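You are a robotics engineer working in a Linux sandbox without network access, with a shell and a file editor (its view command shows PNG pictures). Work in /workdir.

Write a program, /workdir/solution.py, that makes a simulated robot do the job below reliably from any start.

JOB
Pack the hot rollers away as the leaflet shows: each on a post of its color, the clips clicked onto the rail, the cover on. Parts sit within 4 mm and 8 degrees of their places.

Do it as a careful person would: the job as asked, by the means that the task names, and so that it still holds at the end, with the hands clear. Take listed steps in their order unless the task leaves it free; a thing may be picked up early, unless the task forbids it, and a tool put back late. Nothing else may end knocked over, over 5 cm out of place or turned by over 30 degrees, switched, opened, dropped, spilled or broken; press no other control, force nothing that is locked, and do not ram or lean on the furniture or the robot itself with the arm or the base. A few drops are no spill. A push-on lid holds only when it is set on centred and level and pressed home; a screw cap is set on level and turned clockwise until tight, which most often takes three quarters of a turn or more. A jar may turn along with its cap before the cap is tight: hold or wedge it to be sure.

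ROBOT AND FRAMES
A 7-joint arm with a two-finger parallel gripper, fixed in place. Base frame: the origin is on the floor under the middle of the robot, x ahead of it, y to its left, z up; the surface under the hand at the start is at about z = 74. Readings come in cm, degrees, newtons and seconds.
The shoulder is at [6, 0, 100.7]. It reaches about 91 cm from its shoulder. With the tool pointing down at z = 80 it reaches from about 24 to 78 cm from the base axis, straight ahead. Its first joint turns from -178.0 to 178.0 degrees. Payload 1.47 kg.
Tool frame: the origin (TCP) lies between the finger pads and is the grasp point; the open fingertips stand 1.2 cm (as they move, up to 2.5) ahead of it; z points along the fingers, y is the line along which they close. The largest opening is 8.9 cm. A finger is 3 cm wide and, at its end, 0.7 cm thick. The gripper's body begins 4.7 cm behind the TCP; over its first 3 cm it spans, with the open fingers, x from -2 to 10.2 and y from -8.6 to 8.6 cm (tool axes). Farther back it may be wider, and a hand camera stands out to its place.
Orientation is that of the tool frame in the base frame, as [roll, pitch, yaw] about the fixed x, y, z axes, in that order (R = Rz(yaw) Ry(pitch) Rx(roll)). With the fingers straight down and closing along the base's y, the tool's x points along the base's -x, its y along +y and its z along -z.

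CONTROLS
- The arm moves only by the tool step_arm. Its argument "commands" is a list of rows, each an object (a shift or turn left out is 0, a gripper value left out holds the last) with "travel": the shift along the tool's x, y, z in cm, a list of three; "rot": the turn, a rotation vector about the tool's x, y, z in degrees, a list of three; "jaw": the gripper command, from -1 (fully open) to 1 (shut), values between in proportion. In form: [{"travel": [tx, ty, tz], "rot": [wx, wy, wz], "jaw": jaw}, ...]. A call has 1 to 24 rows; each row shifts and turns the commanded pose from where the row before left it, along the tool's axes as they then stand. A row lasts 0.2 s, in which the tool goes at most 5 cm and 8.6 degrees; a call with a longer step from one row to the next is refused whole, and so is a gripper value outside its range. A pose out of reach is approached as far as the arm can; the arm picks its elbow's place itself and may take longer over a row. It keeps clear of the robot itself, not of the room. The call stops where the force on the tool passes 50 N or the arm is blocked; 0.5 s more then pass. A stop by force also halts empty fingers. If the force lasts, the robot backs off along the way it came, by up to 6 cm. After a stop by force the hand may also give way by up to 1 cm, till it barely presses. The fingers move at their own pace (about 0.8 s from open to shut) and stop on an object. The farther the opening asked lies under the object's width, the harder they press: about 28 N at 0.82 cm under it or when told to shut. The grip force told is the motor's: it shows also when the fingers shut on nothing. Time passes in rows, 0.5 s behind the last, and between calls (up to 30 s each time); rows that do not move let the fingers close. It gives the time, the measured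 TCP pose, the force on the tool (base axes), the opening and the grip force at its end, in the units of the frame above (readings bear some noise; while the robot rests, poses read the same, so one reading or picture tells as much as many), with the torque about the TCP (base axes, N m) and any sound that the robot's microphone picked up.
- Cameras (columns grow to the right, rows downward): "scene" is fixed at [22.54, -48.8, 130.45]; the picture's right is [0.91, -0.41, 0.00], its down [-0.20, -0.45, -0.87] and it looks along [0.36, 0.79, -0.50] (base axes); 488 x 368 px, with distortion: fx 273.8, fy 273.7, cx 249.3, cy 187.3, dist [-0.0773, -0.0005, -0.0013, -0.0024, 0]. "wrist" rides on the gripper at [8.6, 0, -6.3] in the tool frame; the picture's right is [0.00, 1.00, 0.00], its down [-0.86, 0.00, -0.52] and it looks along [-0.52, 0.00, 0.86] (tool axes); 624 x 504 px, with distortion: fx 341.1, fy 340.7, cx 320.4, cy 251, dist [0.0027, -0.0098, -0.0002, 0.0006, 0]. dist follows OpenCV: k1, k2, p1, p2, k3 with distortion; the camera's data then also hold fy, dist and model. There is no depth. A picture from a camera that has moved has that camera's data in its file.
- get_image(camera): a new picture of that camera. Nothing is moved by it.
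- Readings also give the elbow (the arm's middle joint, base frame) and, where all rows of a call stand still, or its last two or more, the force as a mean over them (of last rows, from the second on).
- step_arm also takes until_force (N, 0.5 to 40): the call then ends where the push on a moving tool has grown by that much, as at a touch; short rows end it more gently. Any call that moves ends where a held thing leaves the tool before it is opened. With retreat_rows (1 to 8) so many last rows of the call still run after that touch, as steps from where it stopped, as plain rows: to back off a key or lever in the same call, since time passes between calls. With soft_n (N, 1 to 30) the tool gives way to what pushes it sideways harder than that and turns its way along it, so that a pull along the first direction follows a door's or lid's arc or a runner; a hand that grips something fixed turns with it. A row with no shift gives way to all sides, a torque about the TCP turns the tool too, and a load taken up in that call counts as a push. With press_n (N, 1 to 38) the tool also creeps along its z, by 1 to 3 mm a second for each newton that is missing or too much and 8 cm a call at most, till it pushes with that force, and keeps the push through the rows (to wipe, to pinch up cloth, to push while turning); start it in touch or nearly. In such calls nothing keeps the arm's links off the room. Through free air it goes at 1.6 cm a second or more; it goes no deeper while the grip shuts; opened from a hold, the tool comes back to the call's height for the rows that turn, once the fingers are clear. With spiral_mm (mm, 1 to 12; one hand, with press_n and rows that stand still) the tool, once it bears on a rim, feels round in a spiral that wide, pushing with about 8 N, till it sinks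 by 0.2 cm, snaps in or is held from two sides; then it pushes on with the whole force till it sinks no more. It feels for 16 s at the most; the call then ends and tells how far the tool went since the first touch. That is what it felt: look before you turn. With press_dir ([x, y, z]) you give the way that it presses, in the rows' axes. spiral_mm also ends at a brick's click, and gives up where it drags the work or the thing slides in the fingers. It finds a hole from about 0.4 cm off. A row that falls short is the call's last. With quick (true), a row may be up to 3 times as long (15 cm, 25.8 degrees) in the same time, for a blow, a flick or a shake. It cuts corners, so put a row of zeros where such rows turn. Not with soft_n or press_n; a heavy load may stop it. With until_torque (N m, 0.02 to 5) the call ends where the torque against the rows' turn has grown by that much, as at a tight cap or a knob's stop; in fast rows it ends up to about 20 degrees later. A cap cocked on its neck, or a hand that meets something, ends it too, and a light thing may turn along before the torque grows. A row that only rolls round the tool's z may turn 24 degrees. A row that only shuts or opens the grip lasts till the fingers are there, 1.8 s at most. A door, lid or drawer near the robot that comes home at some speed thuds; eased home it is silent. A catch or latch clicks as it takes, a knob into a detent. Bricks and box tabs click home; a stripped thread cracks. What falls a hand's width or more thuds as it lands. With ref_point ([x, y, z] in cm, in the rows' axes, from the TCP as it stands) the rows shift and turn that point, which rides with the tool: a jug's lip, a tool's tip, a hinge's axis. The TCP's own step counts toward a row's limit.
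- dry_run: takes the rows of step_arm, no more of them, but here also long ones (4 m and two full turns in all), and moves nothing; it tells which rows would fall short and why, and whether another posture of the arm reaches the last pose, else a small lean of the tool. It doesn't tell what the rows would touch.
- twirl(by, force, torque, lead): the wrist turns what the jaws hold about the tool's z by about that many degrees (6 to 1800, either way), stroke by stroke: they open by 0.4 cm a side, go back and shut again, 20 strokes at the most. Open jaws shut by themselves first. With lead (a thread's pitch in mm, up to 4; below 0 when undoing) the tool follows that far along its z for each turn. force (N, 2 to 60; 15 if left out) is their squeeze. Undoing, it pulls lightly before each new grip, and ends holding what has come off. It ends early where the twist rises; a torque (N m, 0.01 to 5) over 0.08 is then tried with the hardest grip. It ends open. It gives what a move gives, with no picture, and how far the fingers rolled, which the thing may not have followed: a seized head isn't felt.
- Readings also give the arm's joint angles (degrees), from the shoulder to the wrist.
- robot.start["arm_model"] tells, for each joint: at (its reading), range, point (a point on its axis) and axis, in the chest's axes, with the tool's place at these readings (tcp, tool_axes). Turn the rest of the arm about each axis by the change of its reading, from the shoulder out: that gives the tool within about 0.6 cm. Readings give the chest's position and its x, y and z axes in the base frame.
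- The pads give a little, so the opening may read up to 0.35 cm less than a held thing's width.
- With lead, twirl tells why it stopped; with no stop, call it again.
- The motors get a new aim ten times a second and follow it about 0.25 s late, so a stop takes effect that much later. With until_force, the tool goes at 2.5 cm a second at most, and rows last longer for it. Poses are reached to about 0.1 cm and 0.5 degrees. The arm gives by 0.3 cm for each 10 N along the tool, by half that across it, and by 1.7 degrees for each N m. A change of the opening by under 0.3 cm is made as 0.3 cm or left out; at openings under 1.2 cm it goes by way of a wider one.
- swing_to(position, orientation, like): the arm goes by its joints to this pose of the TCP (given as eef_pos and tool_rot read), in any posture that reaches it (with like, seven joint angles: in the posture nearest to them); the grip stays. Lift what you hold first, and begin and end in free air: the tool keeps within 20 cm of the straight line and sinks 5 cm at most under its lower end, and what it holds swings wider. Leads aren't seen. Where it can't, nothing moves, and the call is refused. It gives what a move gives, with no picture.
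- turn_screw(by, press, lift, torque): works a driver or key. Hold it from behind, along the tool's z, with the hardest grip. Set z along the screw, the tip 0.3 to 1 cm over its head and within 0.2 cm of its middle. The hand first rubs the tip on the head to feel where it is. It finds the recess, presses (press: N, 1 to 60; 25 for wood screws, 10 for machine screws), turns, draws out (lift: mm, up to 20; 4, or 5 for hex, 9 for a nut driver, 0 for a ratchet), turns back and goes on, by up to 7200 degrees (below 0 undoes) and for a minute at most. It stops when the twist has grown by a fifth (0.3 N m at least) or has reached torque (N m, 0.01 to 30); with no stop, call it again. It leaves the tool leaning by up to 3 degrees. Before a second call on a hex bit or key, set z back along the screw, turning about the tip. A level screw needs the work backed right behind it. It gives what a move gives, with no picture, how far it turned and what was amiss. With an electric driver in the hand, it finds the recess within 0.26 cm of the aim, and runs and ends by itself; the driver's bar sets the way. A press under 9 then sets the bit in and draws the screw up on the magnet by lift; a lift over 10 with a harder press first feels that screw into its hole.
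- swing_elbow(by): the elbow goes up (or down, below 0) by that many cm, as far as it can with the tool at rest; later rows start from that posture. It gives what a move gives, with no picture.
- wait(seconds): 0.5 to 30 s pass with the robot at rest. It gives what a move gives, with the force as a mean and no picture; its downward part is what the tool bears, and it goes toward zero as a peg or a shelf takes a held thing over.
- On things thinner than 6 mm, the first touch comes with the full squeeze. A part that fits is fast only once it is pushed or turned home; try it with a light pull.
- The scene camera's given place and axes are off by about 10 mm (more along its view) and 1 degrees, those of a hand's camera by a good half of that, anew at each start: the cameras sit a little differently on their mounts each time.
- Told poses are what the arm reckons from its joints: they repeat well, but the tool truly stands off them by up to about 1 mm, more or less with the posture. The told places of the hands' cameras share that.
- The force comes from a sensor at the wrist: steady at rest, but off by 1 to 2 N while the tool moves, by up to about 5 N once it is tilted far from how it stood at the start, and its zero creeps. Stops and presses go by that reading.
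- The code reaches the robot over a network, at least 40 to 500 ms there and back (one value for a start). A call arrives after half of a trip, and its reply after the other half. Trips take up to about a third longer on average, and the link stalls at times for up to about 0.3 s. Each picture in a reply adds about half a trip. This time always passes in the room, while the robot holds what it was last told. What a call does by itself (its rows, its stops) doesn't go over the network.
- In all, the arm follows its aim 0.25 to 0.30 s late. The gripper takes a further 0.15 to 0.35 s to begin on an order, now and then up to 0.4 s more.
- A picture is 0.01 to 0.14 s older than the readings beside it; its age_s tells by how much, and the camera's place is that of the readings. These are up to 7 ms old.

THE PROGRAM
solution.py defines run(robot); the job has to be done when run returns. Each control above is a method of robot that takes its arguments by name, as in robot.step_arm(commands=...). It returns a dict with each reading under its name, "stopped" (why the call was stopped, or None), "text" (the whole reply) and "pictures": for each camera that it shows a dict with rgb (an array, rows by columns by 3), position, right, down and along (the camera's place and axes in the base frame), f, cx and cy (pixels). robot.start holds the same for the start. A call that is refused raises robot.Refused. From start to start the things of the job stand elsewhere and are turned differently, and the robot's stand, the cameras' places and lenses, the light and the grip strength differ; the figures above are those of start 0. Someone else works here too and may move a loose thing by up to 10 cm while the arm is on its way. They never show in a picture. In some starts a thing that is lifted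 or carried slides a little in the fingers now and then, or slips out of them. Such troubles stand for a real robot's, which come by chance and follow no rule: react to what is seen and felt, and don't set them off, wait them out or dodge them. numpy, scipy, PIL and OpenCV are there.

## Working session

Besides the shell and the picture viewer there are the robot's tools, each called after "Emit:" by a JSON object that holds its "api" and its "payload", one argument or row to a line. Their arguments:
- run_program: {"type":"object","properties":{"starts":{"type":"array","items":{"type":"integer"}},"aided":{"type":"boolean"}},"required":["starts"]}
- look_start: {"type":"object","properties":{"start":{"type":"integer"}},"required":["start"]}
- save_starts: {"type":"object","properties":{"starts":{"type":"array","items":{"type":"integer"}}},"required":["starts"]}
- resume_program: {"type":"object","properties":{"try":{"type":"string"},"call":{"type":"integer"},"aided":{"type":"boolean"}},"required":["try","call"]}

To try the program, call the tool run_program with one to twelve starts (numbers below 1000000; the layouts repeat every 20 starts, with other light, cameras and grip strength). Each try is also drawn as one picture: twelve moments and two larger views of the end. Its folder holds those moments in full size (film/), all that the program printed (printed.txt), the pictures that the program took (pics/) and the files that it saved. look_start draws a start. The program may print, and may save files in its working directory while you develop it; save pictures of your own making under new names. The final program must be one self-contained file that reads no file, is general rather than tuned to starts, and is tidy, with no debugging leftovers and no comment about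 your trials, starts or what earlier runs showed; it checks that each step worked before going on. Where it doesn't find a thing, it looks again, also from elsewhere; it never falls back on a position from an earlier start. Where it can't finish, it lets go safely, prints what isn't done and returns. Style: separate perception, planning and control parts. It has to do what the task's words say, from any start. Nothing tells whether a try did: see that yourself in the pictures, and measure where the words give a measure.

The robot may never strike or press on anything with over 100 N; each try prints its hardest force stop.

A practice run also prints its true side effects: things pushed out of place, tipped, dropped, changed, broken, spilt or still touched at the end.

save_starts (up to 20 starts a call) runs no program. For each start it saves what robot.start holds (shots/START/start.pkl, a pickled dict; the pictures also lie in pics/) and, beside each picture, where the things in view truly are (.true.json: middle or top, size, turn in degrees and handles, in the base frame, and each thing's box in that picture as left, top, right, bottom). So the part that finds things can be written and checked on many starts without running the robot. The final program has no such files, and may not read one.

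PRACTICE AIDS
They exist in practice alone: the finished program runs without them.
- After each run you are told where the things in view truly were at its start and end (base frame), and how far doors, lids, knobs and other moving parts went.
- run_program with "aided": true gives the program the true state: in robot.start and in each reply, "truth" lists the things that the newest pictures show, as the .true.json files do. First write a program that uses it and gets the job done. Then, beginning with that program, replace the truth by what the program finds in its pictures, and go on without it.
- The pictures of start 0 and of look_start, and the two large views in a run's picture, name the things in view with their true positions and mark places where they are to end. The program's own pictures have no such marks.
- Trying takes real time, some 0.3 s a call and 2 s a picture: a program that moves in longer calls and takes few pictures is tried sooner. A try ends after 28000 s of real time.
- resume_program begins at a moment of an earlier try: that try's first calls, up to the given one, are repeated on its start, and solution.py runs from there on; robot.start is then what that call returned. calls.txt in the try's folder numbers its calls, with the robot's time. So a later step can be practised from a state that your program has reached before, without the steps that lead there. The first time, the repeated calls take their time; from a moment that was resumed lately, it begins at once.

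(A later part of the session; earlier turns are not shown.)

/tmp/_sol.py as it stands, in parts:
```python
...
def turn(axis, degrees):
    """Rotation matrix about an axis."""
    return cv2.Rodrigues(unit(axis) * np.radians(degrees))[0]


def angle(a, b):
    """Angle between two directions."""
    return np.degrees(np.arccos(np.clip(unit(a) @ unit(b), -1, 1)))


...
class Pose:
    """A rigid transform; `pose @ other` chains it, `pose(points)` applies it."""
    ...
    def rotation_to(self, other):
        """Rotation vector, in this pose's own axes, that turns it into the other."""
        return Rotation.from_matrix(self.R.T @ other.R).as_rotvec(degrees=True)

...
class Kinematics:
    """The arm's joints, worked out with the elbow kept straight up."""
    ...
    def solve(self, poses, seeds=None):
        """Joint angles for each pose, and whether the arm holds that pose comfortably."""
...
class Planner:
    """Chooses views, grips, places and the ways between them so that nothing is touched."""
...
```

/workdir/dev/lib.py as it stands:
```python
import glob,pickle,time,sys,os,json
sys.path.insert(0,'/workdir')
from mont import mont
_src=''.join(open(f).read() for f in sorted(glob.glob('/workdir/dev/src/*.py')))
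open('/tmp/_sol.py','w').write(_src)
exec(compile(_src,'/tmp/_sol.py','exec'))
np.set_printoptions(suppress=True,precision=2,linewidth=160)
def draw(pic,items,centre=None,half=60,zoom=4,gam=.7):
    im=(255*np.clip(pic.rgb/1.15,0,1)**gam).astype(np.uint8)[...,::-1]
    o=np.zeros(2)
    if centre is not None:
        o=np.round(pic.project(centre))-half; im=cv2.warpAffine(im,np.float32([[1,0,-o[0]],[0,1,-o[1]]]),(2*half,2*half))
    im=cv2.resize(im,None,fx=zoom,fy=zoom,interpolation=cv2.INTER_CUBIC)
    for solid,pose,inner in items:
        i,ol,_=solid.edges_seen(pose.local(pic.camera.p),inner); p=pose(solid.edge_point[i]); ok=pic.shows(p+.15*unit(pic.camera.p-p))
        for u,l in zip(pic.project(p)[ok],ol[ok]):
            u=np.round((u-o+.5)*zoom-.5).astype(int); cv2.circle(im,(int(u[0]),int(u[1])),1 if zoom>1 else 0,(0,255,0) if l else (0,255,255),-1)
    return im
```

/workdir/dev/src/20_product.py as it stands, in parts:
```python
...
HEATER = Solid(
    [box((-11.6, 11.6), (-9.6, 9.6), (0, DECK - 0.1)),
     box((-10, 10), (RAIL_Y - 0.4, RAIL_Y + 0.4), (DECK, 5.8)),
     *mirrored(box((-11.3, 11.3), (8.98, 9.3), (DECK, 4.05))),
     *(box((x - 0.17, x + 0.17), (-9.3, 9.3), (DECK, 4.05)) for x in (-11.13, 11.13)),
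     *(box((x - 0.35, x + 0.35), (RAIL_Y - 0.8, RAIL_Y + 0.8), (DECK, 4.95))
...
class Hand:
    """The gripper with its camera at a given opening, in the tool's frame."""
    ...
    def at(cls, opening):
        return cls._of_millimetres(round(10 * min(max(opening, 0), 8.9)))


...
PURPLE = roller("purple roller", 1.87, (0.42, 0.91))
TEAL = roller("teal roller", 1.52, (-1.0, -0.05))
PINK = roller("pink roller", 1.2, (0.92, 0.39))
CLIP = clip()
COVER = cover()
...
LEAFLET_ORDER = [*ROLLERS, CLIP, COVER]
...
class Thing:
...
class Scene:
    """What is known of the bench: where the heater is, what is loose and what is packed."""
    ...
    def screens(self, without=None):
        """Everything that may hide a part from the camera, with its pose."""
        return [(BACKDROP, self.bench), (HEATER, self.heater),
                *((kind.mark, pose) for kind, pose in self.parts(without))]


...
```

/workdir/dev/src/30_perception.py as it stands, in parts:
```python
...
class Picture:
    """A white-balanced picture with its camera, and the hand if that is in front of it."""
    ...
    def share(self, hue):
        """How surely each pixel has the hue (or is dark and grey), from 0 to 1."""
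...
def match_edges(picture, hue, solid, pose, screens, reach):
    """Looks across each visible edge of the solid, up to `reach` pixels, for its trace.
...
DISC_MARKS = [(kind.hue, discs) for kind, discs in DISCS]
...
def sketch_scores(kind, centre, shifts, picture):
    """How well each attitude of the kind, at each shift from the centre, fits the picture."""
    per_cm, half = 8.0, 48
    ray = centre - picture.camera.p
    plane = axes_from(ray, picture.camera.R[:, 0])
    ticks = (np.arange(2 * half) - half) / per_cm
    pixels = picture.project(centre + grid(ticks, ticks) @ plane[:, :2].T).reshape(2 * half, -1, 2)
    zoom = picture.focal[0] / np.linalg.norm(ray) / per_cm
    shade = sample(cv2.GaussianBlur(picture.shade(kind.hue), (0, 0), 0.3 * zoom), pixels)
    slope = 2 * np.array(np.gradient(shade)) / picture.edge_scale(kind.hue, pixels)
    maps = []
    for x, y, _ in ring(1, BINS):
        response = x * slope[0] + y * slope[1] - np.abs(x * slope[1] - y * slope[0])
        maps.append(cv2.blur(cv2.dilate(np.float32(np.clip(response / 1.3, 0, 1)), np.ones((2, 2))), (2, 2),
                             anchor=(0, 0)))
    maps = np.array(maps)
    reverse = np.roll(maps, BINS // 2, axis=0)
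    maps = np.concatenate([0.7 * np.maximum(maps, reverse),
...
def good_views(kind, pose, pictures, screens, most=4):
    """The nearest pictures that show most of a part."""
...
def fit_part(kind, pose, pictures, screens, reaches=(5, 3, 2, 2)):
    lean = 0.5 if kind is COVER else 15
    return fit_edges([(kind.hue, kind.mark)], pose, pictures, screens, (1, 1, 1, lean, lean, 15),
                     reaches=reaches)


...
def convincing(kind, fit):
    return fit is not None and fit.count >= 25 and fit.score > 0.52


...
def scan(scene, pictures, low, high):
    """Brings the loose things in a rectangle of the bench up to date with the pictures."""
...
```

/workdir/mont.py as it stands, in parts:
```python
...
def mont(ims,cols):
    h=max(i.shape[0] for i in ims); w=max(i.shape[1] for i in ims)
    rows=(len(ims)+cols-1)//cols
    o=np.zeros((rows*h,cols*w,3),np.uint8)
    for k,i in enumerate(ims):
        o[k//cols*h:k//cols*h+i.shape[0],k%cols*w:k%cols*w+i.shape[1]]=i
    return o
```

```bash
cd /workdir; cat >> dev/lib.py <<'EOF'
KINDS={k.name:k for k in LEAFLET_ORDER}
NAMES = {'purple roller': 'large purple roller', 'teal roller': 'medium teal roller', 'pink roller': 'small pink roller', 'clip': 'claw clip', 'cover': 'clear cover'}
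class Snap:
    def __init__(s,run,name):
        s.dir=glob.glob('/workdir/runs/%s*'%run)[0]+'/d/'
        d=s.d=pickle.load(open(glob.glob(s.dir+name+'*')[0],'rb'))
        s.mount=Pose(*d['mount']); s.tool=Pose(*d['tool']); s.joints=d['joints']; s.opening=d['opening']
        s.truth=[]; s.pics=[s.pic(n,st) for n,st in d['pics']]
        if 'bench' in d:
            sc=s.scene=Scene(Pose(*d['bench'])); sc.heater=Pose(*d['heater']); sc.surveyed=True
            sc.loose=[Thing(KINDS[k],Pose(*p)) for k,p in d['loose']]
            sc.packed={(KINDS[k],n):Pose(*p) for k,n,p in d['packed']}
        s.start=pickle.load(open(s.dir+'start.pkl','rb'))
    def pic(s,n,st=None):
        sh,tr=pickle.load(open(s.dir+'p%03d.pkl'%n,'rb')); sh['rgb']=cv2.imdecode(sh['rgb'],1)
        hand=[]
        if st:
            hand=[(Hand.at(st[1]).front,Pose(*st[0]))]
        p=Picture(sh,s.mount,hand); p.n=n; p.truth=tr or []; p.state=st; p.raw=sh['rgb']
        for t in p.truth:
            if not any(t['name']==u['name'] and np.allclose(t['centre'],u['centre'],atol=.3) for u in s.truth): s.truth.append(t)
        return p
    def planner(s): return Planner(Kinematics(s.start),s.scene)
def desc(kind,pose,truth):
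    p = pose((0, 0, -3.65)) if kind is COVER else pose.p
    s = '%s %s tilt%.0f' % (kind.name[:6], p, angle(pose.R[:, 2], Z))
    c = [t for t in truth if t['name'] == NAMES[kind.name]]
    if c:
        t = min(c, key=lambda t: np.linalg.norm(p - t['centre'])); s += ' err%s T%s' % (p - t['centre'], t['tilt'])
    return s
EOF
cat mont.py; cat runs/009_start10/log.txt | head; cat runs/009_start10/printed.txt; ls runs/009_start10/d runs/009_start12/d runs/009_start17/d; cat > /tmp/a.py <<'EOF'
exec(open('/workdir/dev/lib.py').read())
s=Snap('009_start0','r002')
for t in s.truth: print({k:v for k,v in t.items() if k!='box'})
ims=[p.raw[...,::-1] for p in s.pics]
print([p.n for p in s.pics])
mont(ims,'/workdir/v/a.png',4) if False else None
rows=[np.hstack([cv2.resize(i,None,fx=.7,fy=.7,interpolation=cv2.INTER_AREA) for i in (ims+[ims[0]*0])[k:k+4]]) for k in (0,4,8)]
cv2.imwrite('/workdir/v/a.png',np.vstack(rows))
EOF
python /tmp/a.py
```

```text
import sys,cv2,numpy as np
def mont(ims,cols):
    h=max(i.shape[0] for i in ims); w=max(i.shape[1] for i in ims)
    rows=(len(ims)+cols-1)//cols
    o=np.zeros((rows*h,cols*w,3),np.uint8)
    for k,i in enumerate(ims):
        o[k//cols*h:k//cols*h+i.shape[0],k%cols*w:k%cols*w+i.shape[1]]=i
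    return o
[5 5s]   heater p2 0.96 n181 [20.17 64.04 74.91] -44.92
[17 27s] r001 calibrate (array([ 0.41, -0.28,  0.19]), array([ 0.09, -0.33,  0.19]), array([19.7 , 63.75, 74.86]), np.float64(-45.27)) 0.9s
[23 36s]   heater p10 0.97 n595 [19.7  63.72 74.84] -45.21
[41 64s]         locate ('0.41 n234', 'cover [-2.68 76.06 79.99] tilt1 err[ 0.52 -0.24  0.19] T0') 0.2s
[41 64s]         locate ('0.17 n169', 'cover [-1.91 78.05 79.56] tilt0 err[ 1.29  1.75 -0.24] T0') 0.0s
[41 64s]         locate ('0.39 n253', 'cover [-4.76 74.64 79.72] tilt0 err[-1.56 -1.66 -0.08] T0') 0.1s
[41 64s]         locate ('0.17 n230', 'cover [-3.74 75.88 81.78] tilt0 err[-0.54 -0.42  1.98] T0') 0.1s
[41 64s]         locate ('0.31 n252', 'cover [-5.73 75.3  79.11] tilt0 err[-2.53 -1.   -0.69] T0') 0.1s
[41 64s]         locate ('0.16 n224', 'cover [-0.27 77.05 79.93] tilt0 err[2.93 0.75 0.13] T0') 0.1s
[41 64s]         locate ('0.72 n266', 'purple [30.68 50.68 77.9 ] tilt0 err[-0.12  0.08 -0.1 ] T0') 0.2s
runs/009_start10/d:
p001.pkl
p002.pkl
p003.pkl
p004.pkl
p005.pkl
p006.pkl
p007.pkl
p008.pkl
p009.pkl
p010.pkl
p011.pkl
p012.pkl
p013.pkl
p014.pkl
p015.pkl
p016.pkl
p017.pkl
p018.pkl
p019.pkl
p020.pkl
p021.pkl
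p022.pkl
p023.pkl
p024.pkl
r001_cal.pkl
r002_scan.pkl
r003_scan.pkl
r004_plan.pkl
r005_scan.pkl
start.pkl

runs/009_start12/d:
p001.pkl
p002.pkl
p003.pkl
p004.pkl
p005.pkl
p006.pkl
p007.pkl
p008.pkl
p009.pkl
p010.pkl
p011.pkl
p012.pkl
p013.pkl
p014.pkl
p015.pkl
p016.pkl
p017.pkl
p018.pkl
p019.pkl
p020.pkl
p021.pkl
p022.pkl
p023.pkl
p024.pkl
p025.pkl
p026.pkl
r001_cal.pkl
r002_scan.pkl
r003_scan.pkl
r004_plan.pkl
r005_scan.pkl
r006_plan.pkl
r007_scan.pkl
start.pkl

runs/009_start17/d:
p001.pkl
p002.pkl
p003.pkl
p004.pkl
p005.pkl
p006.pkl
p007.pkl
p008.pkl
p009.pkl
p010.pkl
p011.pkl
p012.pkl
p013.pkl
p014.pkl
p015.pkl
p016.pkl
p017.pkl
p018.pkl
p019.pkl
p020.pkl
p021.pkl
p022.pkl
p023.pkl
r001_cal.pkl
r002_scan.pkl
r003_scan.pkl
r004_plan.pkl
r005_scan.pkl
start.pkl
{'name': 'large purple roller', 'centre': [68.7, 2.6, 78.0], 'size': [3.7, 3.5, 6.2], 'yaw': -112.0, 'tilt': 0, 'foot_top_z': [74.9, 81.1]}
{'name': 'large purple roller', 'centre': [44.7, 11.6, 78.0], 'size': [3.7, 3.5, 6.2], 'yaw': -42.0, 'tilt': 0, 'foot_top_z': [74.9, 81.1]}
{'name': 'medium teal roller', 'centre': [59.8, -6.6, 75.4], 'size': [3.0, 2.9, 6.2], 'yaw': 0.0, 'tilt': 90, 'foot_top_z': [73.4, 77.5]}
{'name': 'medium teal roller', 'centre': [59.7, 13.5, 78.0], 'size': [3.0, 2.9, 6.2], 'yaw': 48.0, 'tilt': 0, 'foot_top_z': [74.9, 81.1]}
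{'name': 'small pink roller', 'centre': [34.9, 9.9, 78.0], 'size': [2.3, 2.2, 6.2], 'yaw': 155.0, 'tilt': 0, 'foot_top_z': [74.9, 81.1]}
{'name': 'small pink roller', 'centre': [67.4, 12.3, 78.0], 'size': [2.3, 2.2, 6.2], 'yaw': -180.0, 'tilt': 0, 'foot_top_z': [74.9, 81.1]}
{'name': 'small pink roller', 'centre': [53.1, 17.8, 78.0], 'size': [2.3, 2.2, 6.2], 'yaw': -150.0, 'tilt': 0, 'foot_top_z': [74.9, 81.1]}
{'name': 'clear cover', 'centre': [47.2, 67.0, 79.8], 'size': [21.6, 17.6, 9.8], 'yaw': 42.0, 'tilt': 0, 'foot_top_z': [74.9, 84.7]}
{'name': 'claw clip', 'centre': [33.4, 33.3, 75.6], 'size': [1.8, 2.3, 3.6], 'yaw': 180.0, 'tilt': 119, 'foot_top_z': [73.8, 77.3]}
{'name': 'claw clip', 'centre': [37.5, 30.1, 75.8], 'size': [1.8, 2.3, 3.6], 'yaw': 20.0, 'tilt': 90, 'foot_top_z': [74.9, 76.7]}
{'name': 'claw clip', 'centre': [49.1, -4.3, 75.4], 'size': [1.8, 2.3, 3.6], 'yaw': -112.0, 'tilt': 93, 'foot_top_z': [73.9, 76.8]}
{'name': 'claw clip', 'centre': [49.0, 1.0, 75.8], 'size': [1.8, 2.3, 3.6], 'yaw': -19.0, 'tilt': 90, 'foot_top_z': [74.9, 76.7]}
{'name': 'claw clip', 'centre': [61.7, 4.9, 75.8], 'size': [1.8, 2.3, 3.6], 'yaw': -108.0, 'tilt': 90, 'foot_top_z': [74.9, 76.7]}
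{'name': 'claw clip', 'centre': [32.7, 15.1, 75.3], 'size': [1.8, 2.3, 3.6], 'yaw': 180.0, 'tilt': 75, 'foot_top_z': [73.8, 76.7]}
{'name': 'claw clip', 'centre': [38.2, 22.9, 75.8], 'size': [1.8, 2.3, 3.6], 'yaw': 149.0, 'tilt': 90, 'foot_top_z': [74.9, 76.7]}
{'name': 'roller heater', 'centre': [54.0, 36.0, 79.1], 'size': [23.2, 19.2, 8.4], 'yaw': -90.0, 'tilt': 0, 'foot_top_z': [74.9, 83.3]}
{'name': 'leaflet', 'centre': [75.4, 36.0, 88.2], 'size': [42.0, 19.3, 26.5], 'yaw': -90.0, 'tilt': 0, 'foot_top_z': [74.9, 101.4]}
[7, 8, 9, 10, 11, 12, 13, 14, 15, 16, 17]
```

View /workdir/v/a.png

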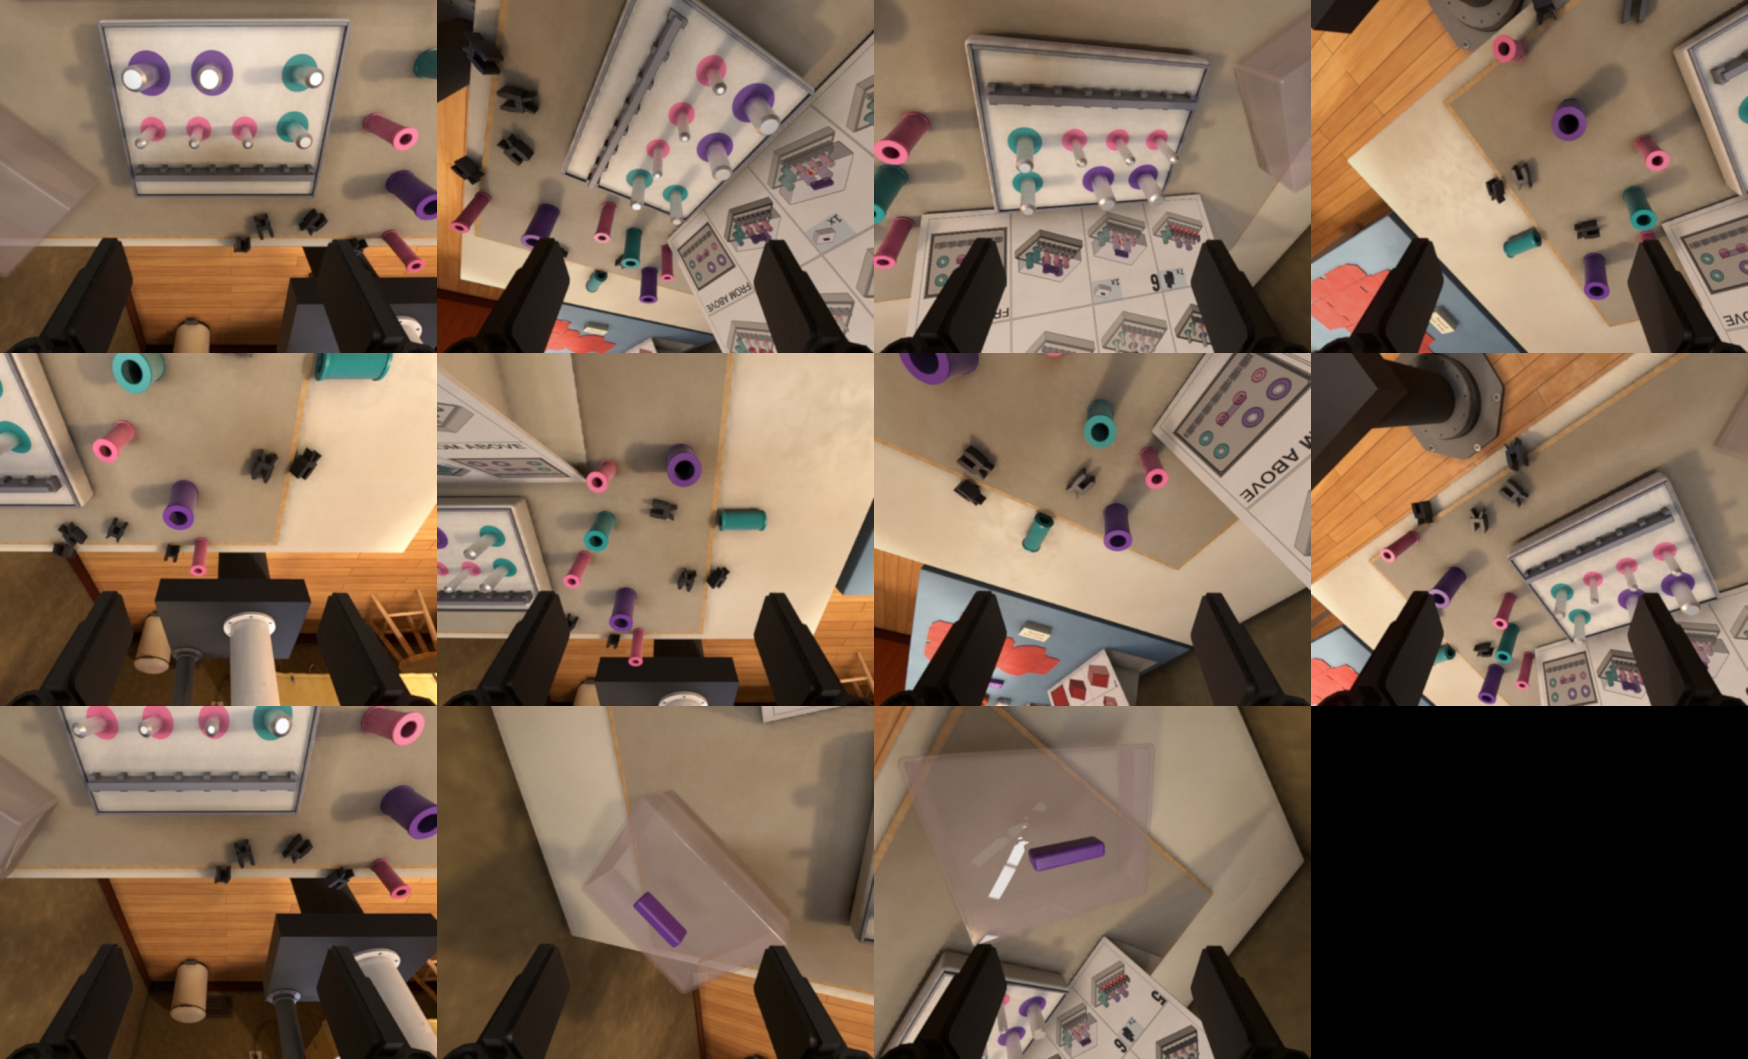

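```bash
cd /workdir; cat > /tmp/a.py <<'EOF'
exec(open('/workdir/dev/lib.py').read())
ims=[]
for run,r in (('009_start0','r002'),):
    s=Snap(run,r)
    for t in s.truth:
        k=[k for k in LEAFLET_ORDER if NAMES[k.name]==t['name']]
        if not k or k[0] in (CLIP,PURPLE): continue
        k=k[0]; c=np.array(t['centre'])
        if k is COVER: pose=Pose(turn(Z,t['yaw']),c+3.65*Z)
        else: pose=Pose(np.eye(3) if t['tilt']==0 else turn(X,90),c)
        scr=s.scene.screens()
        ps=good_views(k,pose,s.pics,scr)
        f=fit_part(k,pose,ps,scr); print(desc(k,f.pose,s.truth),round(f.score,2),f.count,[p.n for p in ps])
        for p in (ps*4)[:4]: ims.append(draw(p,[(k.mark,f.pose,False)],pose.p,half=60,zoom=2))
cv2.imwrite('/workdir/v/a.png',mont(ims,8))
EOF
python /tmp/a.py
```

```text
teal r [59.93 -6.72 75.31] tilt92 err[ 0.13 -0.12 -0.09] T90 0.8 266 [12, 13, 11, 10]
teal r [59.7  13.44 78.1 ] tilt0 err[-0.   -0.06  0.1 ] T0 0.87 234 [13, 11, 12, 10]
pink r [35.02  9.76 77.9 ] tilt0 err[ 0.12 -0.14 -0.1 ] T0 0.87 285 [10, 11, 15, 14]
pink r [67.45 12.24 78.01] tilt1 err[ 0.05 -0.06  0.01] T0 0.82 270 [13, 12, 9, 8]
pink r [53.21 17.76 78.01] tilt0 err[ 0.11 -0.04  0.01] T0 0.8 272 [9, 15, 11, 10]
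cover [47.31 66.86 79.85] tilt0 err[ 0.11 -0.14  0.05] T0 0.91 170 [17, 16]
```

View /workdir/v/a.png

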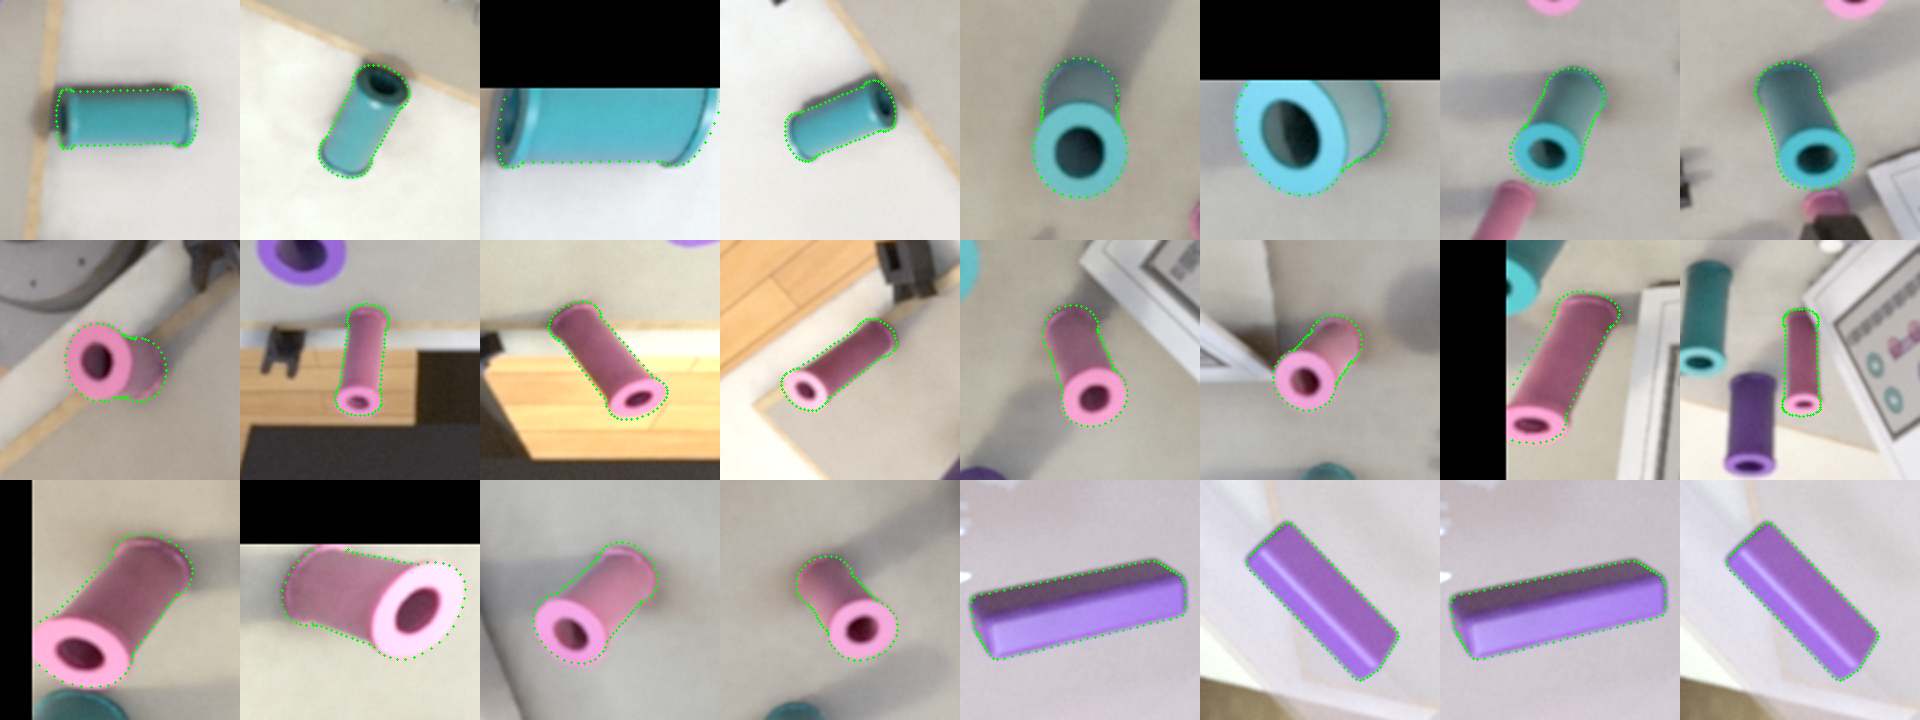

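```bash
cd /workdir; cat > /tmp/a.py <<'EOF'
exec(open('/workdir/dev/lib.py').read())
def joint(pics,mount,heater,prior=1.0,verbose=True):
    for reach in (4,3,2,2):
        data=[]
        for p in pics:
            p.camera=p.told@mount
            f=[match_edges(p,hue,sol,heater,[(HEATER,heater)],reach) for hue,sol in DISC_MARKS]
            pts,pull,off,st=(np.concatenate(c) for c in zip(*f))
            if len(pts)<20: continue
            R=p.camera.R
            J=np.hstack([-pull@R,-np.cross(pts-p.camera.p,pull)@R*np.pi/180,pull,np.cross(pts-heater.p,pull)[:,2:]*np.pi/180])
            data.append((p,J,off,st))
        H=np.diag([4,4,4,4,4,4,0,0,0,0.])*prior; x0=np.r_[mount.p,Pose().rotation_to(mount),0,0,0,0]; g=-H@x0
        for p,J,off,st in data:
            w=st/(1+(off/reach*1.5)**2)/0.5**2
            A=(J.T*w)@J; b=(J.T*w)@off
            # per-view nuisance
            N=np.diag(1/np.array([.04,.04,.04,.06,.06,.06])**2)
            K=A[:,:6]@np.linalg.inv(A[:6,:6]+N)
            H=H+A-K@A[:6]; g=g+b-K@b[:6]
        x=np.linalg.solve(H,g)
        mount=mount@Pose(cv2.Rodrigues(np.radians(x[3:6]))[0],x[:3]); heater=Pose(turn(Z,x[9])@heater.R,heater.p+x[6:9])
    print(len(data),mount.p,Pose().rotation_to(mount),heater.p,np.degrees(np.arctan2(heater.R[1,0],heater.R[0,0])).round(2),'sd',np.sqrt(np.diag(np.linalg.inv(H))))
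    print('   ',[(p.n,len(off),float(np.sqrt((st*off**2).sum()/st.sum()).round(2))) for p,J,off,st in data])
    return mount,heater
for run in ('009_start0','009_start10','009_start12','009_start17'):
    c=Snap(run,'r001'); s=Snap(run,'r002')
    print(run,[(t['centre'],t['yaw']) for t in s.truth if 'heater' in t['name']])
    joint(c.pics,s.mount,s.scene.bench)
    joint(c.pics+s.pics+[s.pic(n) for n in range(1,c.pics[0].n)],s.mount,s.scene.bench)
EOF
python /tmp/a.py
```

```text
009_start0 [([54.0, 36.0, 79.1], -90.0)]
5 [ 0.08 -0.29 -0.16] [ 0.14 -0.39 -0.43] [54.15 35.94 75.  ] -89.84 sd [0.06 0.09 0.1  0.05 0.14 0.14 0.04 0.03 0.13 0.18]
    [(2, 206, 0.29), (3, 195, 0.26), (4, 182, 0.25), (5, 197, 0.21), (6, 190, 0.23)]
14 [ 0.12 -0.31 -0.16] [ 0.12 -0.47 -0.37] [54.14 35.94 74.98] -89.95 sd [0.03 0.04 0.05 0.04 0.04 0.05 0.02 0.01 0.06 0.06]
    [(2, 206, 0.29), (3, 195, 0.29), (4, 182, 0.29), (5, 197, 0.22), (6, 190, 0.23), (7, 205, 0.27), (8, 199, 0.33), (9, 197, 0.25), (11, 24, 0.17), (12, 116, 0.35), (14, 179, 0.3), (15, 81, 0.36), (17, 65, 0.31), (1, 196, 0.44)]
009_start10 [([19.8, 63.6, 79.1], -45.0)]
5 [ 0.46 -0.28  0.19] [ 0.1  -0.42  0.1 ] [19.7  63.75 74.86] -45.2 sd [0.06 0.07 0.08 0.07 0.14 0.15 0.02 0.03 0.1  0.18]
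    [(3, 186, 0.41), (4, 200, 0.43), (5, 181, 0.42), (6, 195, 0.5), (7, 204, 0.46)]
13 [ 0.33 -0.26  0.13] [ 0.04 -0.1  -0.18] [19.69 63.72 74.93] -44.77 sd [0.02 0.04 0.04 0.04 0.05 0.05 0.02 0.01 0.06 0.06]
    [(3, 186, 0.44), (4, 200, 0.49), (5, 180, 0.51), (6, 195, 0.4), (7, 205, 0.55), (8, 200, 0.59), (9, 196, 0.47), (10, 199, 0.46), (12, 31, 0.45), (14, 156, 0.71), (15, 76, 0.67), (16, 189, 0.41), (2, 196, 0.58)]
009_start12 [([54.0, 46.0, 79.1], -90.0)]
5 [-0.31 -0.1  -0.66] [ 0.77 -0.91 -0.31] [53.98 46.07 74.84] -89.97 sd [0.06 0.08 0.1  0.06 0.14 0.15 0.03 0.04 0.12 0.19]
    [(2, 204, 0.34), (3, 200, 0.3), (4, 183, 0.32), (5, 196, 0.33), (6, 194, 0.3)]
14 [-0.36 -0.05 -0.72] [ 0.76 -0.78 -0.4 ] [53.97 46.06 74.91] -89.83 sd [0.02 0.04 0.05 0.04 0.04 0.05 0.02 0.02 0.06 0.05]
    [(2, 204, 0.37), (3, 200, 0.36), (4, 183, 0.35), (5, 196, 0.31), (6, 194, 0.3), (7, 205, 0.4), (8, 198, 0.27), (9, 201, 0.32), (10, 133, 0.27), (13, 121, 0.32), (14, 84, 0.45), (15, 154, 0.33), (17, 89, 0.34), (1, 196, 0.3)]
009_start17 [([44.0, -19.0, 79.1], -90.0)]
5 [ 0.17 -0.45  0.63] [-0.03 -0.76 -0.2 ] [ 44.15 -19.01  74.95] -89.85 sd [0.04 0.05 0.06 0.07 0.1  0.14 0.02 0.02 0.07 0.16]
    [(2, 200, 0.4), (3, 194, 0.3), (4, 185, 0.3), (5, 194, 0.28), (6, 201, 0.35)]
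14 [ 0.17 -0.48  0.64] [-0.1  -0.79 -0.14] [ 44.15 -19.01  74.94] -89.91 sd [0.02 0.03 0.03 0.03 0.04 0.05 0.01 0.01 0.04 0.05]
    [(2, 200, 0.33), (3, 194, 0.28), (4, 185, 0.33), (5, 194, 0.31), (6, 201, 0.38), (7, 215, 0.37), (8, 201, 0.28), (9, 198, 0.29), (11, 198, 0.34), (12, 117, 0.53), (14, 69, 0.62), (15, 189, 0.27), (17, 150, 0.33), (1, 202, 0.35)]
```

```bash
cd /workdir; cat > /tmp/a.py <<'EOF'
exec(open('/workdir/dev/lib.py').read())
rows=[]
for run,idx in (('009_start0',(3,5)),('009_start10',(3,5)),('009_start12',(4,6)),('009_start17',(3,5))):
    s=Snap(run,'r002'); row=[]
    for i in idx:
        p=s.pics[i]
        m=(255*np.dstack([p.share(PURPLE.hue),p.share(TEAL.hue),p.share(PINK.hue)])).astype(np.uint8)
        row+= [draw(p,[],zoom=1),m]
    rows.append(np.hstack(row))
cv2.imwrite('/workdir/v/a.png',cv2.resize(np.vstack(rows),None,fx=.66,fy=.66,interpolation=cv2.INTER_AREA))
EOF
python /tmp/a.py
```

```text
(no output)
```

View /workdir/v/a.png

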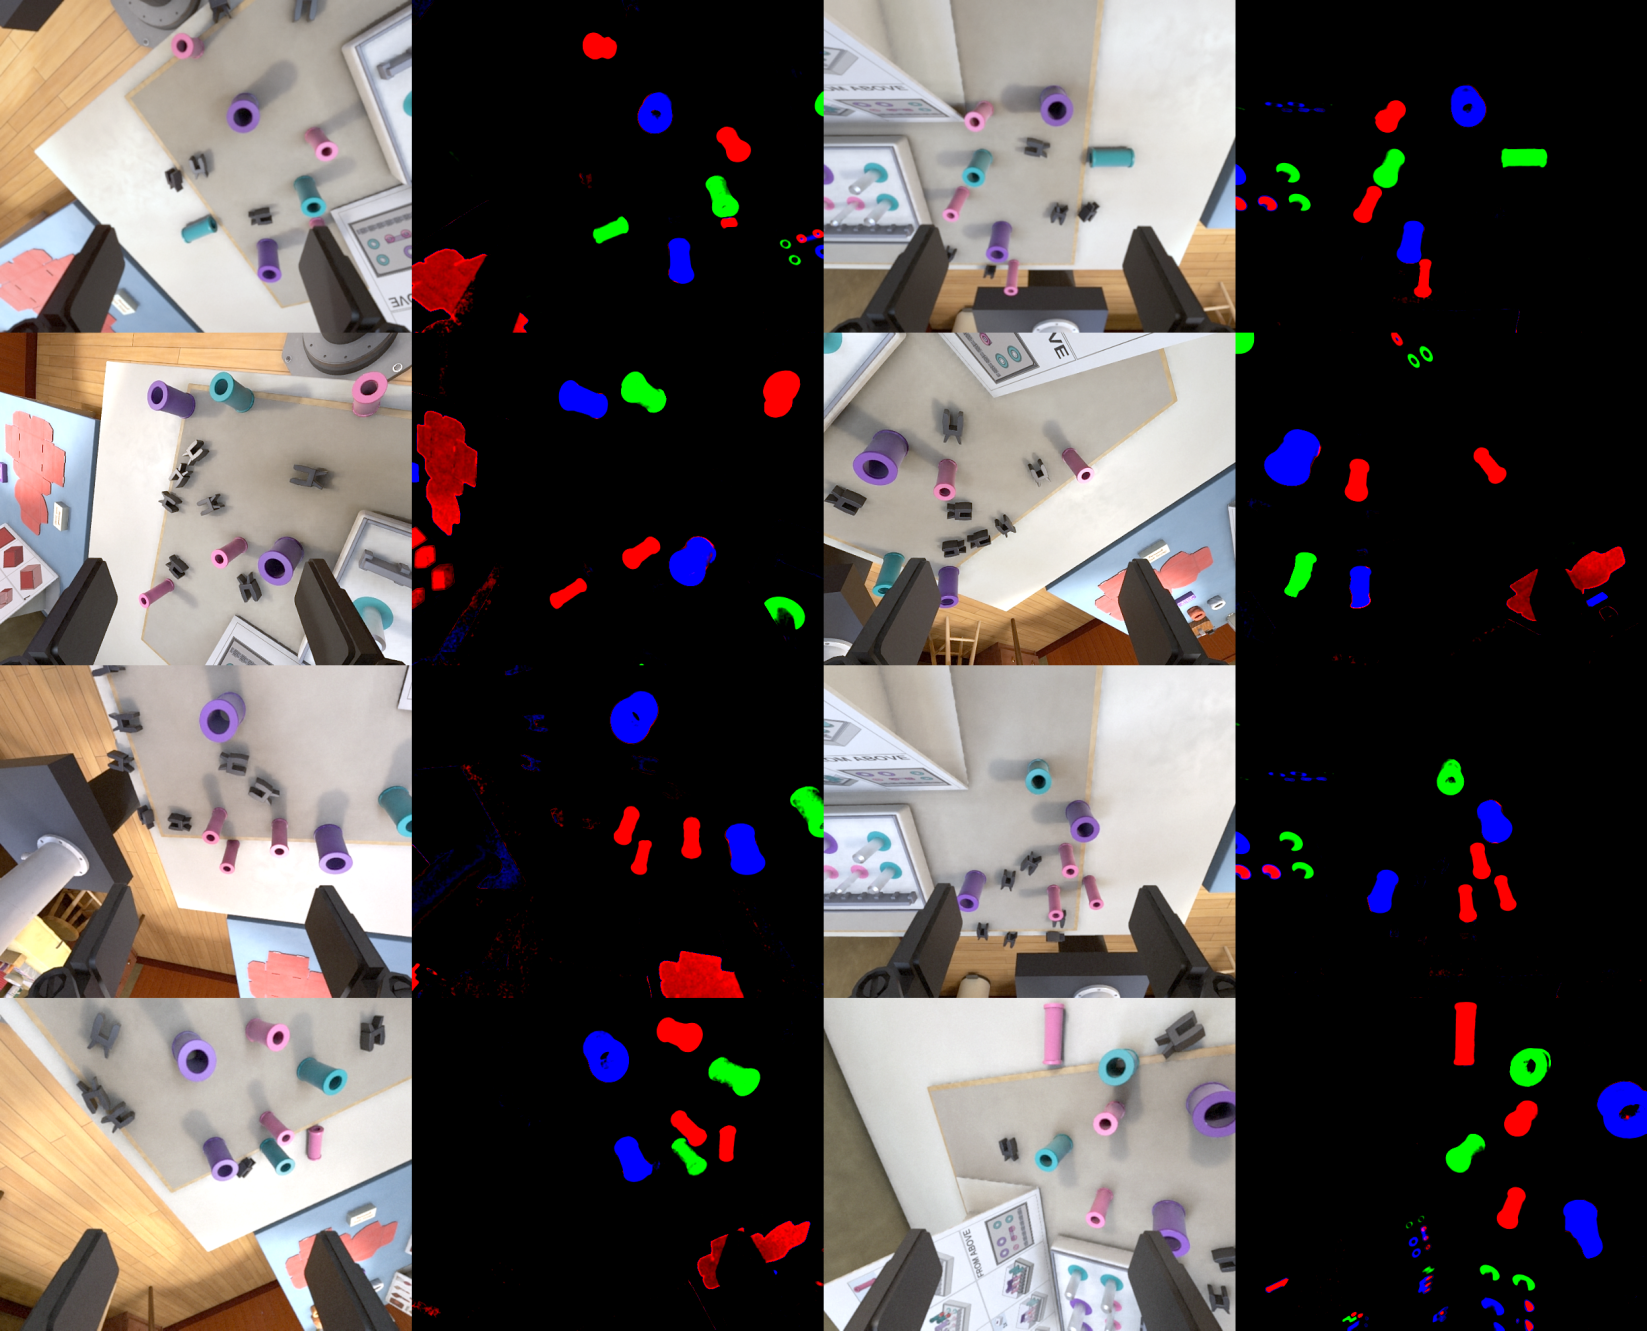

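```bash
cd /workdir; sed -i 's/    slope = 2 \* np.array(np.gradient(shade))/    slope = -2 * np.array(np.gradient(shade))/' dev/src/30_perception.py
cat > dev/t_scan.py <<'EOF'
exec(open('/workdir/dev/lib.py').read())
V='-v' in sys.argv; args=[a for a in sys.argv[1:] if a!='-v']
_loc=locate
def locate(k,rough,*a,**kw):
    f=_loc(k,rough,*a,**kw)
    if V or (f and not convincing(k,f) and f.score>.45): print('      rough',desc(k,rough,s.truth),'->',f and (round(f.score,2),f.count,desc(k,f.pose,s.truth)))
    if f: SC[tuple(f.pose.p)]=f.score
    return f
for a in args:
    run,r=a.split(':'); s=Snap(run,r); SC={}
    t=time.time(); scan(s.scene,s.pics,s.d['low'],s.d['high'])
    print(a,'%.1fs'%(time.time()-t),[sum(t.kind is k for t in s.scene.loose) for k in LEAFLET_ORDER])
    for t in s.scene.loose: print('   ',round(SC.get(tuple(t.pose.p),0),2),desc(t.kind,t.pose,s.truth))
EOF
python dev/t_scan.py 009_start0:r002 009_start10:r002 009_start12:r002 009_start17:r002
```

```text
      rough clip [67.2  31.54 81.3 ] tilt122 err[ 5.5  26.64  5.5 ] T90 -> (np.float64(0.49), 348, 'clip [68.4  31.36 80.8 ] tilt65 err[ 6.7  26.46  5.  ] T90')
      rough clip [66.19 33.03 82.8 ] tilt90 err[ 4.49 28.13  7.  ] T90 -> (np.float64(0.52), 486, 'clip [65.17 32.86 83.33] tilt50 err[27.67  2.76  7.53] T90')
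      rough clip [67.12 41.54 79.3 ] tilt55 err[29.62 11.44  3.5 ] T90 -> (np.float64(0.48), 366, 'clip [68.09 41.91 78.99] tilt60 err[30.59 11.81  3.19] T90')
009_start0:r002 11.5s [2, 2, 3, 7, 1]
    0.91 cover [47.31 66.86 79.85] tilt0 err[ 0.11 -0.14  0.05] T0
    0.86 purple [44.79 11.47 77.99] tilt0 err[ 0.09 -0.13 -0.01] T0
    0.92 purple [68.81  2.54 77.91] tilt1 err[ 0.11 -0.06 -0.09] T0
    0.87 teal r [59.7  13.44 78.1 ] tilt0 err[-0.   -0.06  0.1 ] T0
    0.79 teal r [59.93 -6.72 75.3 ] tilt88 err[ 0.13 -0.12 -0.1 ] T90
    0.83 pink r [67.46 12.25 78.  ] tilt1 err[ 0.06 -0.05  0.  ] T0
    0.8 pink r [53.22 17.77 78.01] tilt0 err[ 0.12 -0.03  0.01] T0
    0.87 pink r [35.02  9.76 77.9 ] tilt0 err[ 0.12 -0.14 -0.1 ] T0
    0.76 clip [37.59 30.03 75.71] tilt91 err[ 0.09 -0.07 -0.09] T90
    0.76 clip [49.19 -4.44 75.24] tilt91 err[ 0.09 -0.14 -0.16] T93
    0.64 clip [33.5  33.23 75.61] tilt119 err[ 0.1  -0.07  0.01] T119
    0.75 clip [32.84 15.   75.13] tilt75 err[ 0.14 -0.1  -0.17] T75
    0.76 clip [38.35 22.8  75.7 ] tilt89 err[ 0.15 -0.1  -0.1 ] T90
    0.69 clip [49.09  0.93 75.77] tilt90 err[ 0.09 -0.07 -0.03] T90
    0.68 clip [61.77  4.87 75.68] tilt90 err[ 0.07 -0.03 -0.12] T90
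      rough clip [32.09 66.88 76.71] tilt147 err[-6.11 13.38  0.91] T90 -> (np.float64(0.46), 224, 'clip [32.67 65.27 76.65] tilt162 err[-5.53 11.77  0.85] T90')
      rough clip [26.12 75.74 79.21] tilt90 err[-12.08  22.24   3.41] T90 -> (np.float64(0.46), 634, 'clip [25.51 76.35 79.23] tilt67 err[-12.69  22.85   3.43] T90')
009_start10:r002 11.7s [2, 2, 3, 7, 1]
    0.84 cover [-3.3 76.3 79.7] tilt0 err[-0.1  0.  -0.1] T0
    0.73 purple [30.68 50.67 77.9 ] tilt0 err[-0.12  0.07 -0.1 ] T0
    0.86 purple [35.06 24.7  77.74] tilt0 err[-0.24  0.   -0.26] T0
    0.84 teal r [26.85 30.27 77.89] tilt0 err[-0.15  0.17 -0.11] T0
    0.85 teal r [ 9.95 52.46 77.93] tilt0 err[-0.15  0.06 -0.07] T0
    0.78 pink r [54.4  49.69 77.84] tilt1 err[-0.1  -0.01 -0.16] T0
    0.89 pink r [36.94 47.74 77.86] tilt0 err[-0.16  0.04 -0.14] T0
    0.81 pink r [16.03 39.16 77.81] tilt0 err[-0.17  0.06 -0.19] T0
    0.72 clip [40.85 34.06 75.63] tilt88 err[-0.15  0.16 -0.17] T90
    0.73 clip [45.3  36.73 75.68] tilt90 err[-0.2   0.13 -0.12] T90
    0.73 clip [38.06 40.56 75.59] tilt89 err[-0.14  0.16 -0.21] T90
    0.74 clip [36.63 32.41 75.55] tilt92 err[-0.17  0.11 -0.25] T90
    0.67 clip [24.03 43.29 75.75] tilt90 err[-0.17  0.09 -0.05] T90
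    0.74 clip [38.13 53.55 75.71] tilt89 err[-0.07  0.05 -0.09] T90
    0.67 clip [49.86 47.1  75.67] tilt90 err[-0.14  0.1  -0.13] T90
009_start12:r002 10.1s [2, 2, 3, 7, 1]
    0.97 cover [49.91 74.06 79.73] tilt0 err[-0.09  0.06 -0.07] T0
    0.57 purple [48.87 26.38 77.75] tilt0 err[ 0.07 -0.12 -0.25] T0
    0.69 purple [61.87  8.87 77.79] tilt1 err[ 0.17  0.07 -0.21] T0
    0.76 teal r [34.18 38.61 77.84] tilt1 err[-0.02 -0.19 -0.16] T0
    0.62 teal r [68.29 14.97 77.84] tilt1 err[ 0.09  0.17 -0.16] T0
    0.73 pink r [46.   12.18 77.97] tilt1 err[ 0.1  -0.12 -0.03] T0
    0.7 pink r [47.5   5.59 77.11] tilt1 err[ 0.2  -0.01  0.01] T0
    0.75 pink r [54.98 10.42 77.91] tilt1 err[ 0.08  0.02 -0.09] T0
    0.58 clip [35.47 26.66 75.63] tilt88 err[ 0.17 -0.14 -0.17] T90
    0.61 clip [39.45 11.01 75.76] tilt88 err[ 0.25 -0.09 -0.04] T90
    0.56 clip [48.86 20.39 75.75] tilt89 err[-0.04 -0.11 -0.05] T90
    0.67 clip [35.5  32.99 75.75] tilt91 err[ 0.2  -0.11 -0.05] T90
    0.58 clip [33.18 11.48 75.27] tilt92 err[ 0.28 -0.32 -0.03] T94
    0.63 clip [31.89 21.17 74.62] tilt90 err[ 0.09 -0.33 -0.28] T90
    0.57 clip [52.69 16.27 75.69] tilt90 err[-0.01 -0.03 -0.11] T90
      rough pink r [ 52.8  -78.    86.24] tilt78 err[  2.   -16.3   11.14] T90 -> (np.float64(0.46), 108, 'pink r [ 52.76 -78.26  86.  ] tilt72 err[  1.96 -16.56  10.9 ] T90')
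      rough clip [ 57.68 -24.99  80.74] tilt90 err[-2.22 21.91  4.94] T90 -> (np.float64(0.5), 590, 'clip [ 58.34 -24.19  80.82] tilt56 err[-1.56 22.71  5.02] T90')
009_start17:r002 11.5s [2, 2, 3, 7, 1]
    0.98 cover [35.77 11.05 79.77] tilt0 err[ 0.07 -0.05 -0.03] T0
    0.91 purple [ 37.01 -38.5   77.91] tilt0 err[ 0.11 -0.   -0.09] T0
    0.93 purple [ 34.62 -52.95  77.87] tilt1 err[ 0.12 -0.05 -0.13] T0
    0.93 teal r [ 51.05 -47.83  77.91] tilt0 err[ 0.15 -0.03 -0.09] T0
    0.85 teal r [ 42.84 -57.55  77.86] tilt1 err[ 0.14 -0.05 -0.14] T0
    0.97 pink r [ 45.24 -40.03  77.9 ] tilt0 err[ 0.14 -0.03 -0.1 ] T0
    0.97 pink r [ 43.84 -52.34  77.89] tilt0 err[ 0.14 -0.04 -0.11] T0
    0.92 pink r [ 50.9  -61.73  75.04] tilt89 err[ 0.1  -0.03 -0.06] T90
    0.7 clip [ 25.44 -41.61  75.66] tilt90 err[ 0.14 -0.01 -0.14] T90
    0.68 clip [ 24.83 -38.02  75.69] tilt90 err[ 0.13 -0.02 -0.11] T90
    0.76 clip [ 60.04 -46.95  75.68] tilt90 err[ 0.14 -0.05 -0.12] T90
    0.82 clip [ 37.76 -59.4   75.14] tilt92 err[ 0.06 -0.1  -0.16] T92
    0.7 clip [ 27.9  -15.11  75.7 ] tilt91 err[ 0.1  -0.01 -0.1 ] T90
    0.76 clip [ 29.82 -25.73  75.69] tilt90 err[ 0.12 -0.03 -0.11] T90
    0.66 clip [ 29.62 -33.51  75.69] tilt90 err[ 0.12 -0.01 -0.11] T90
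```

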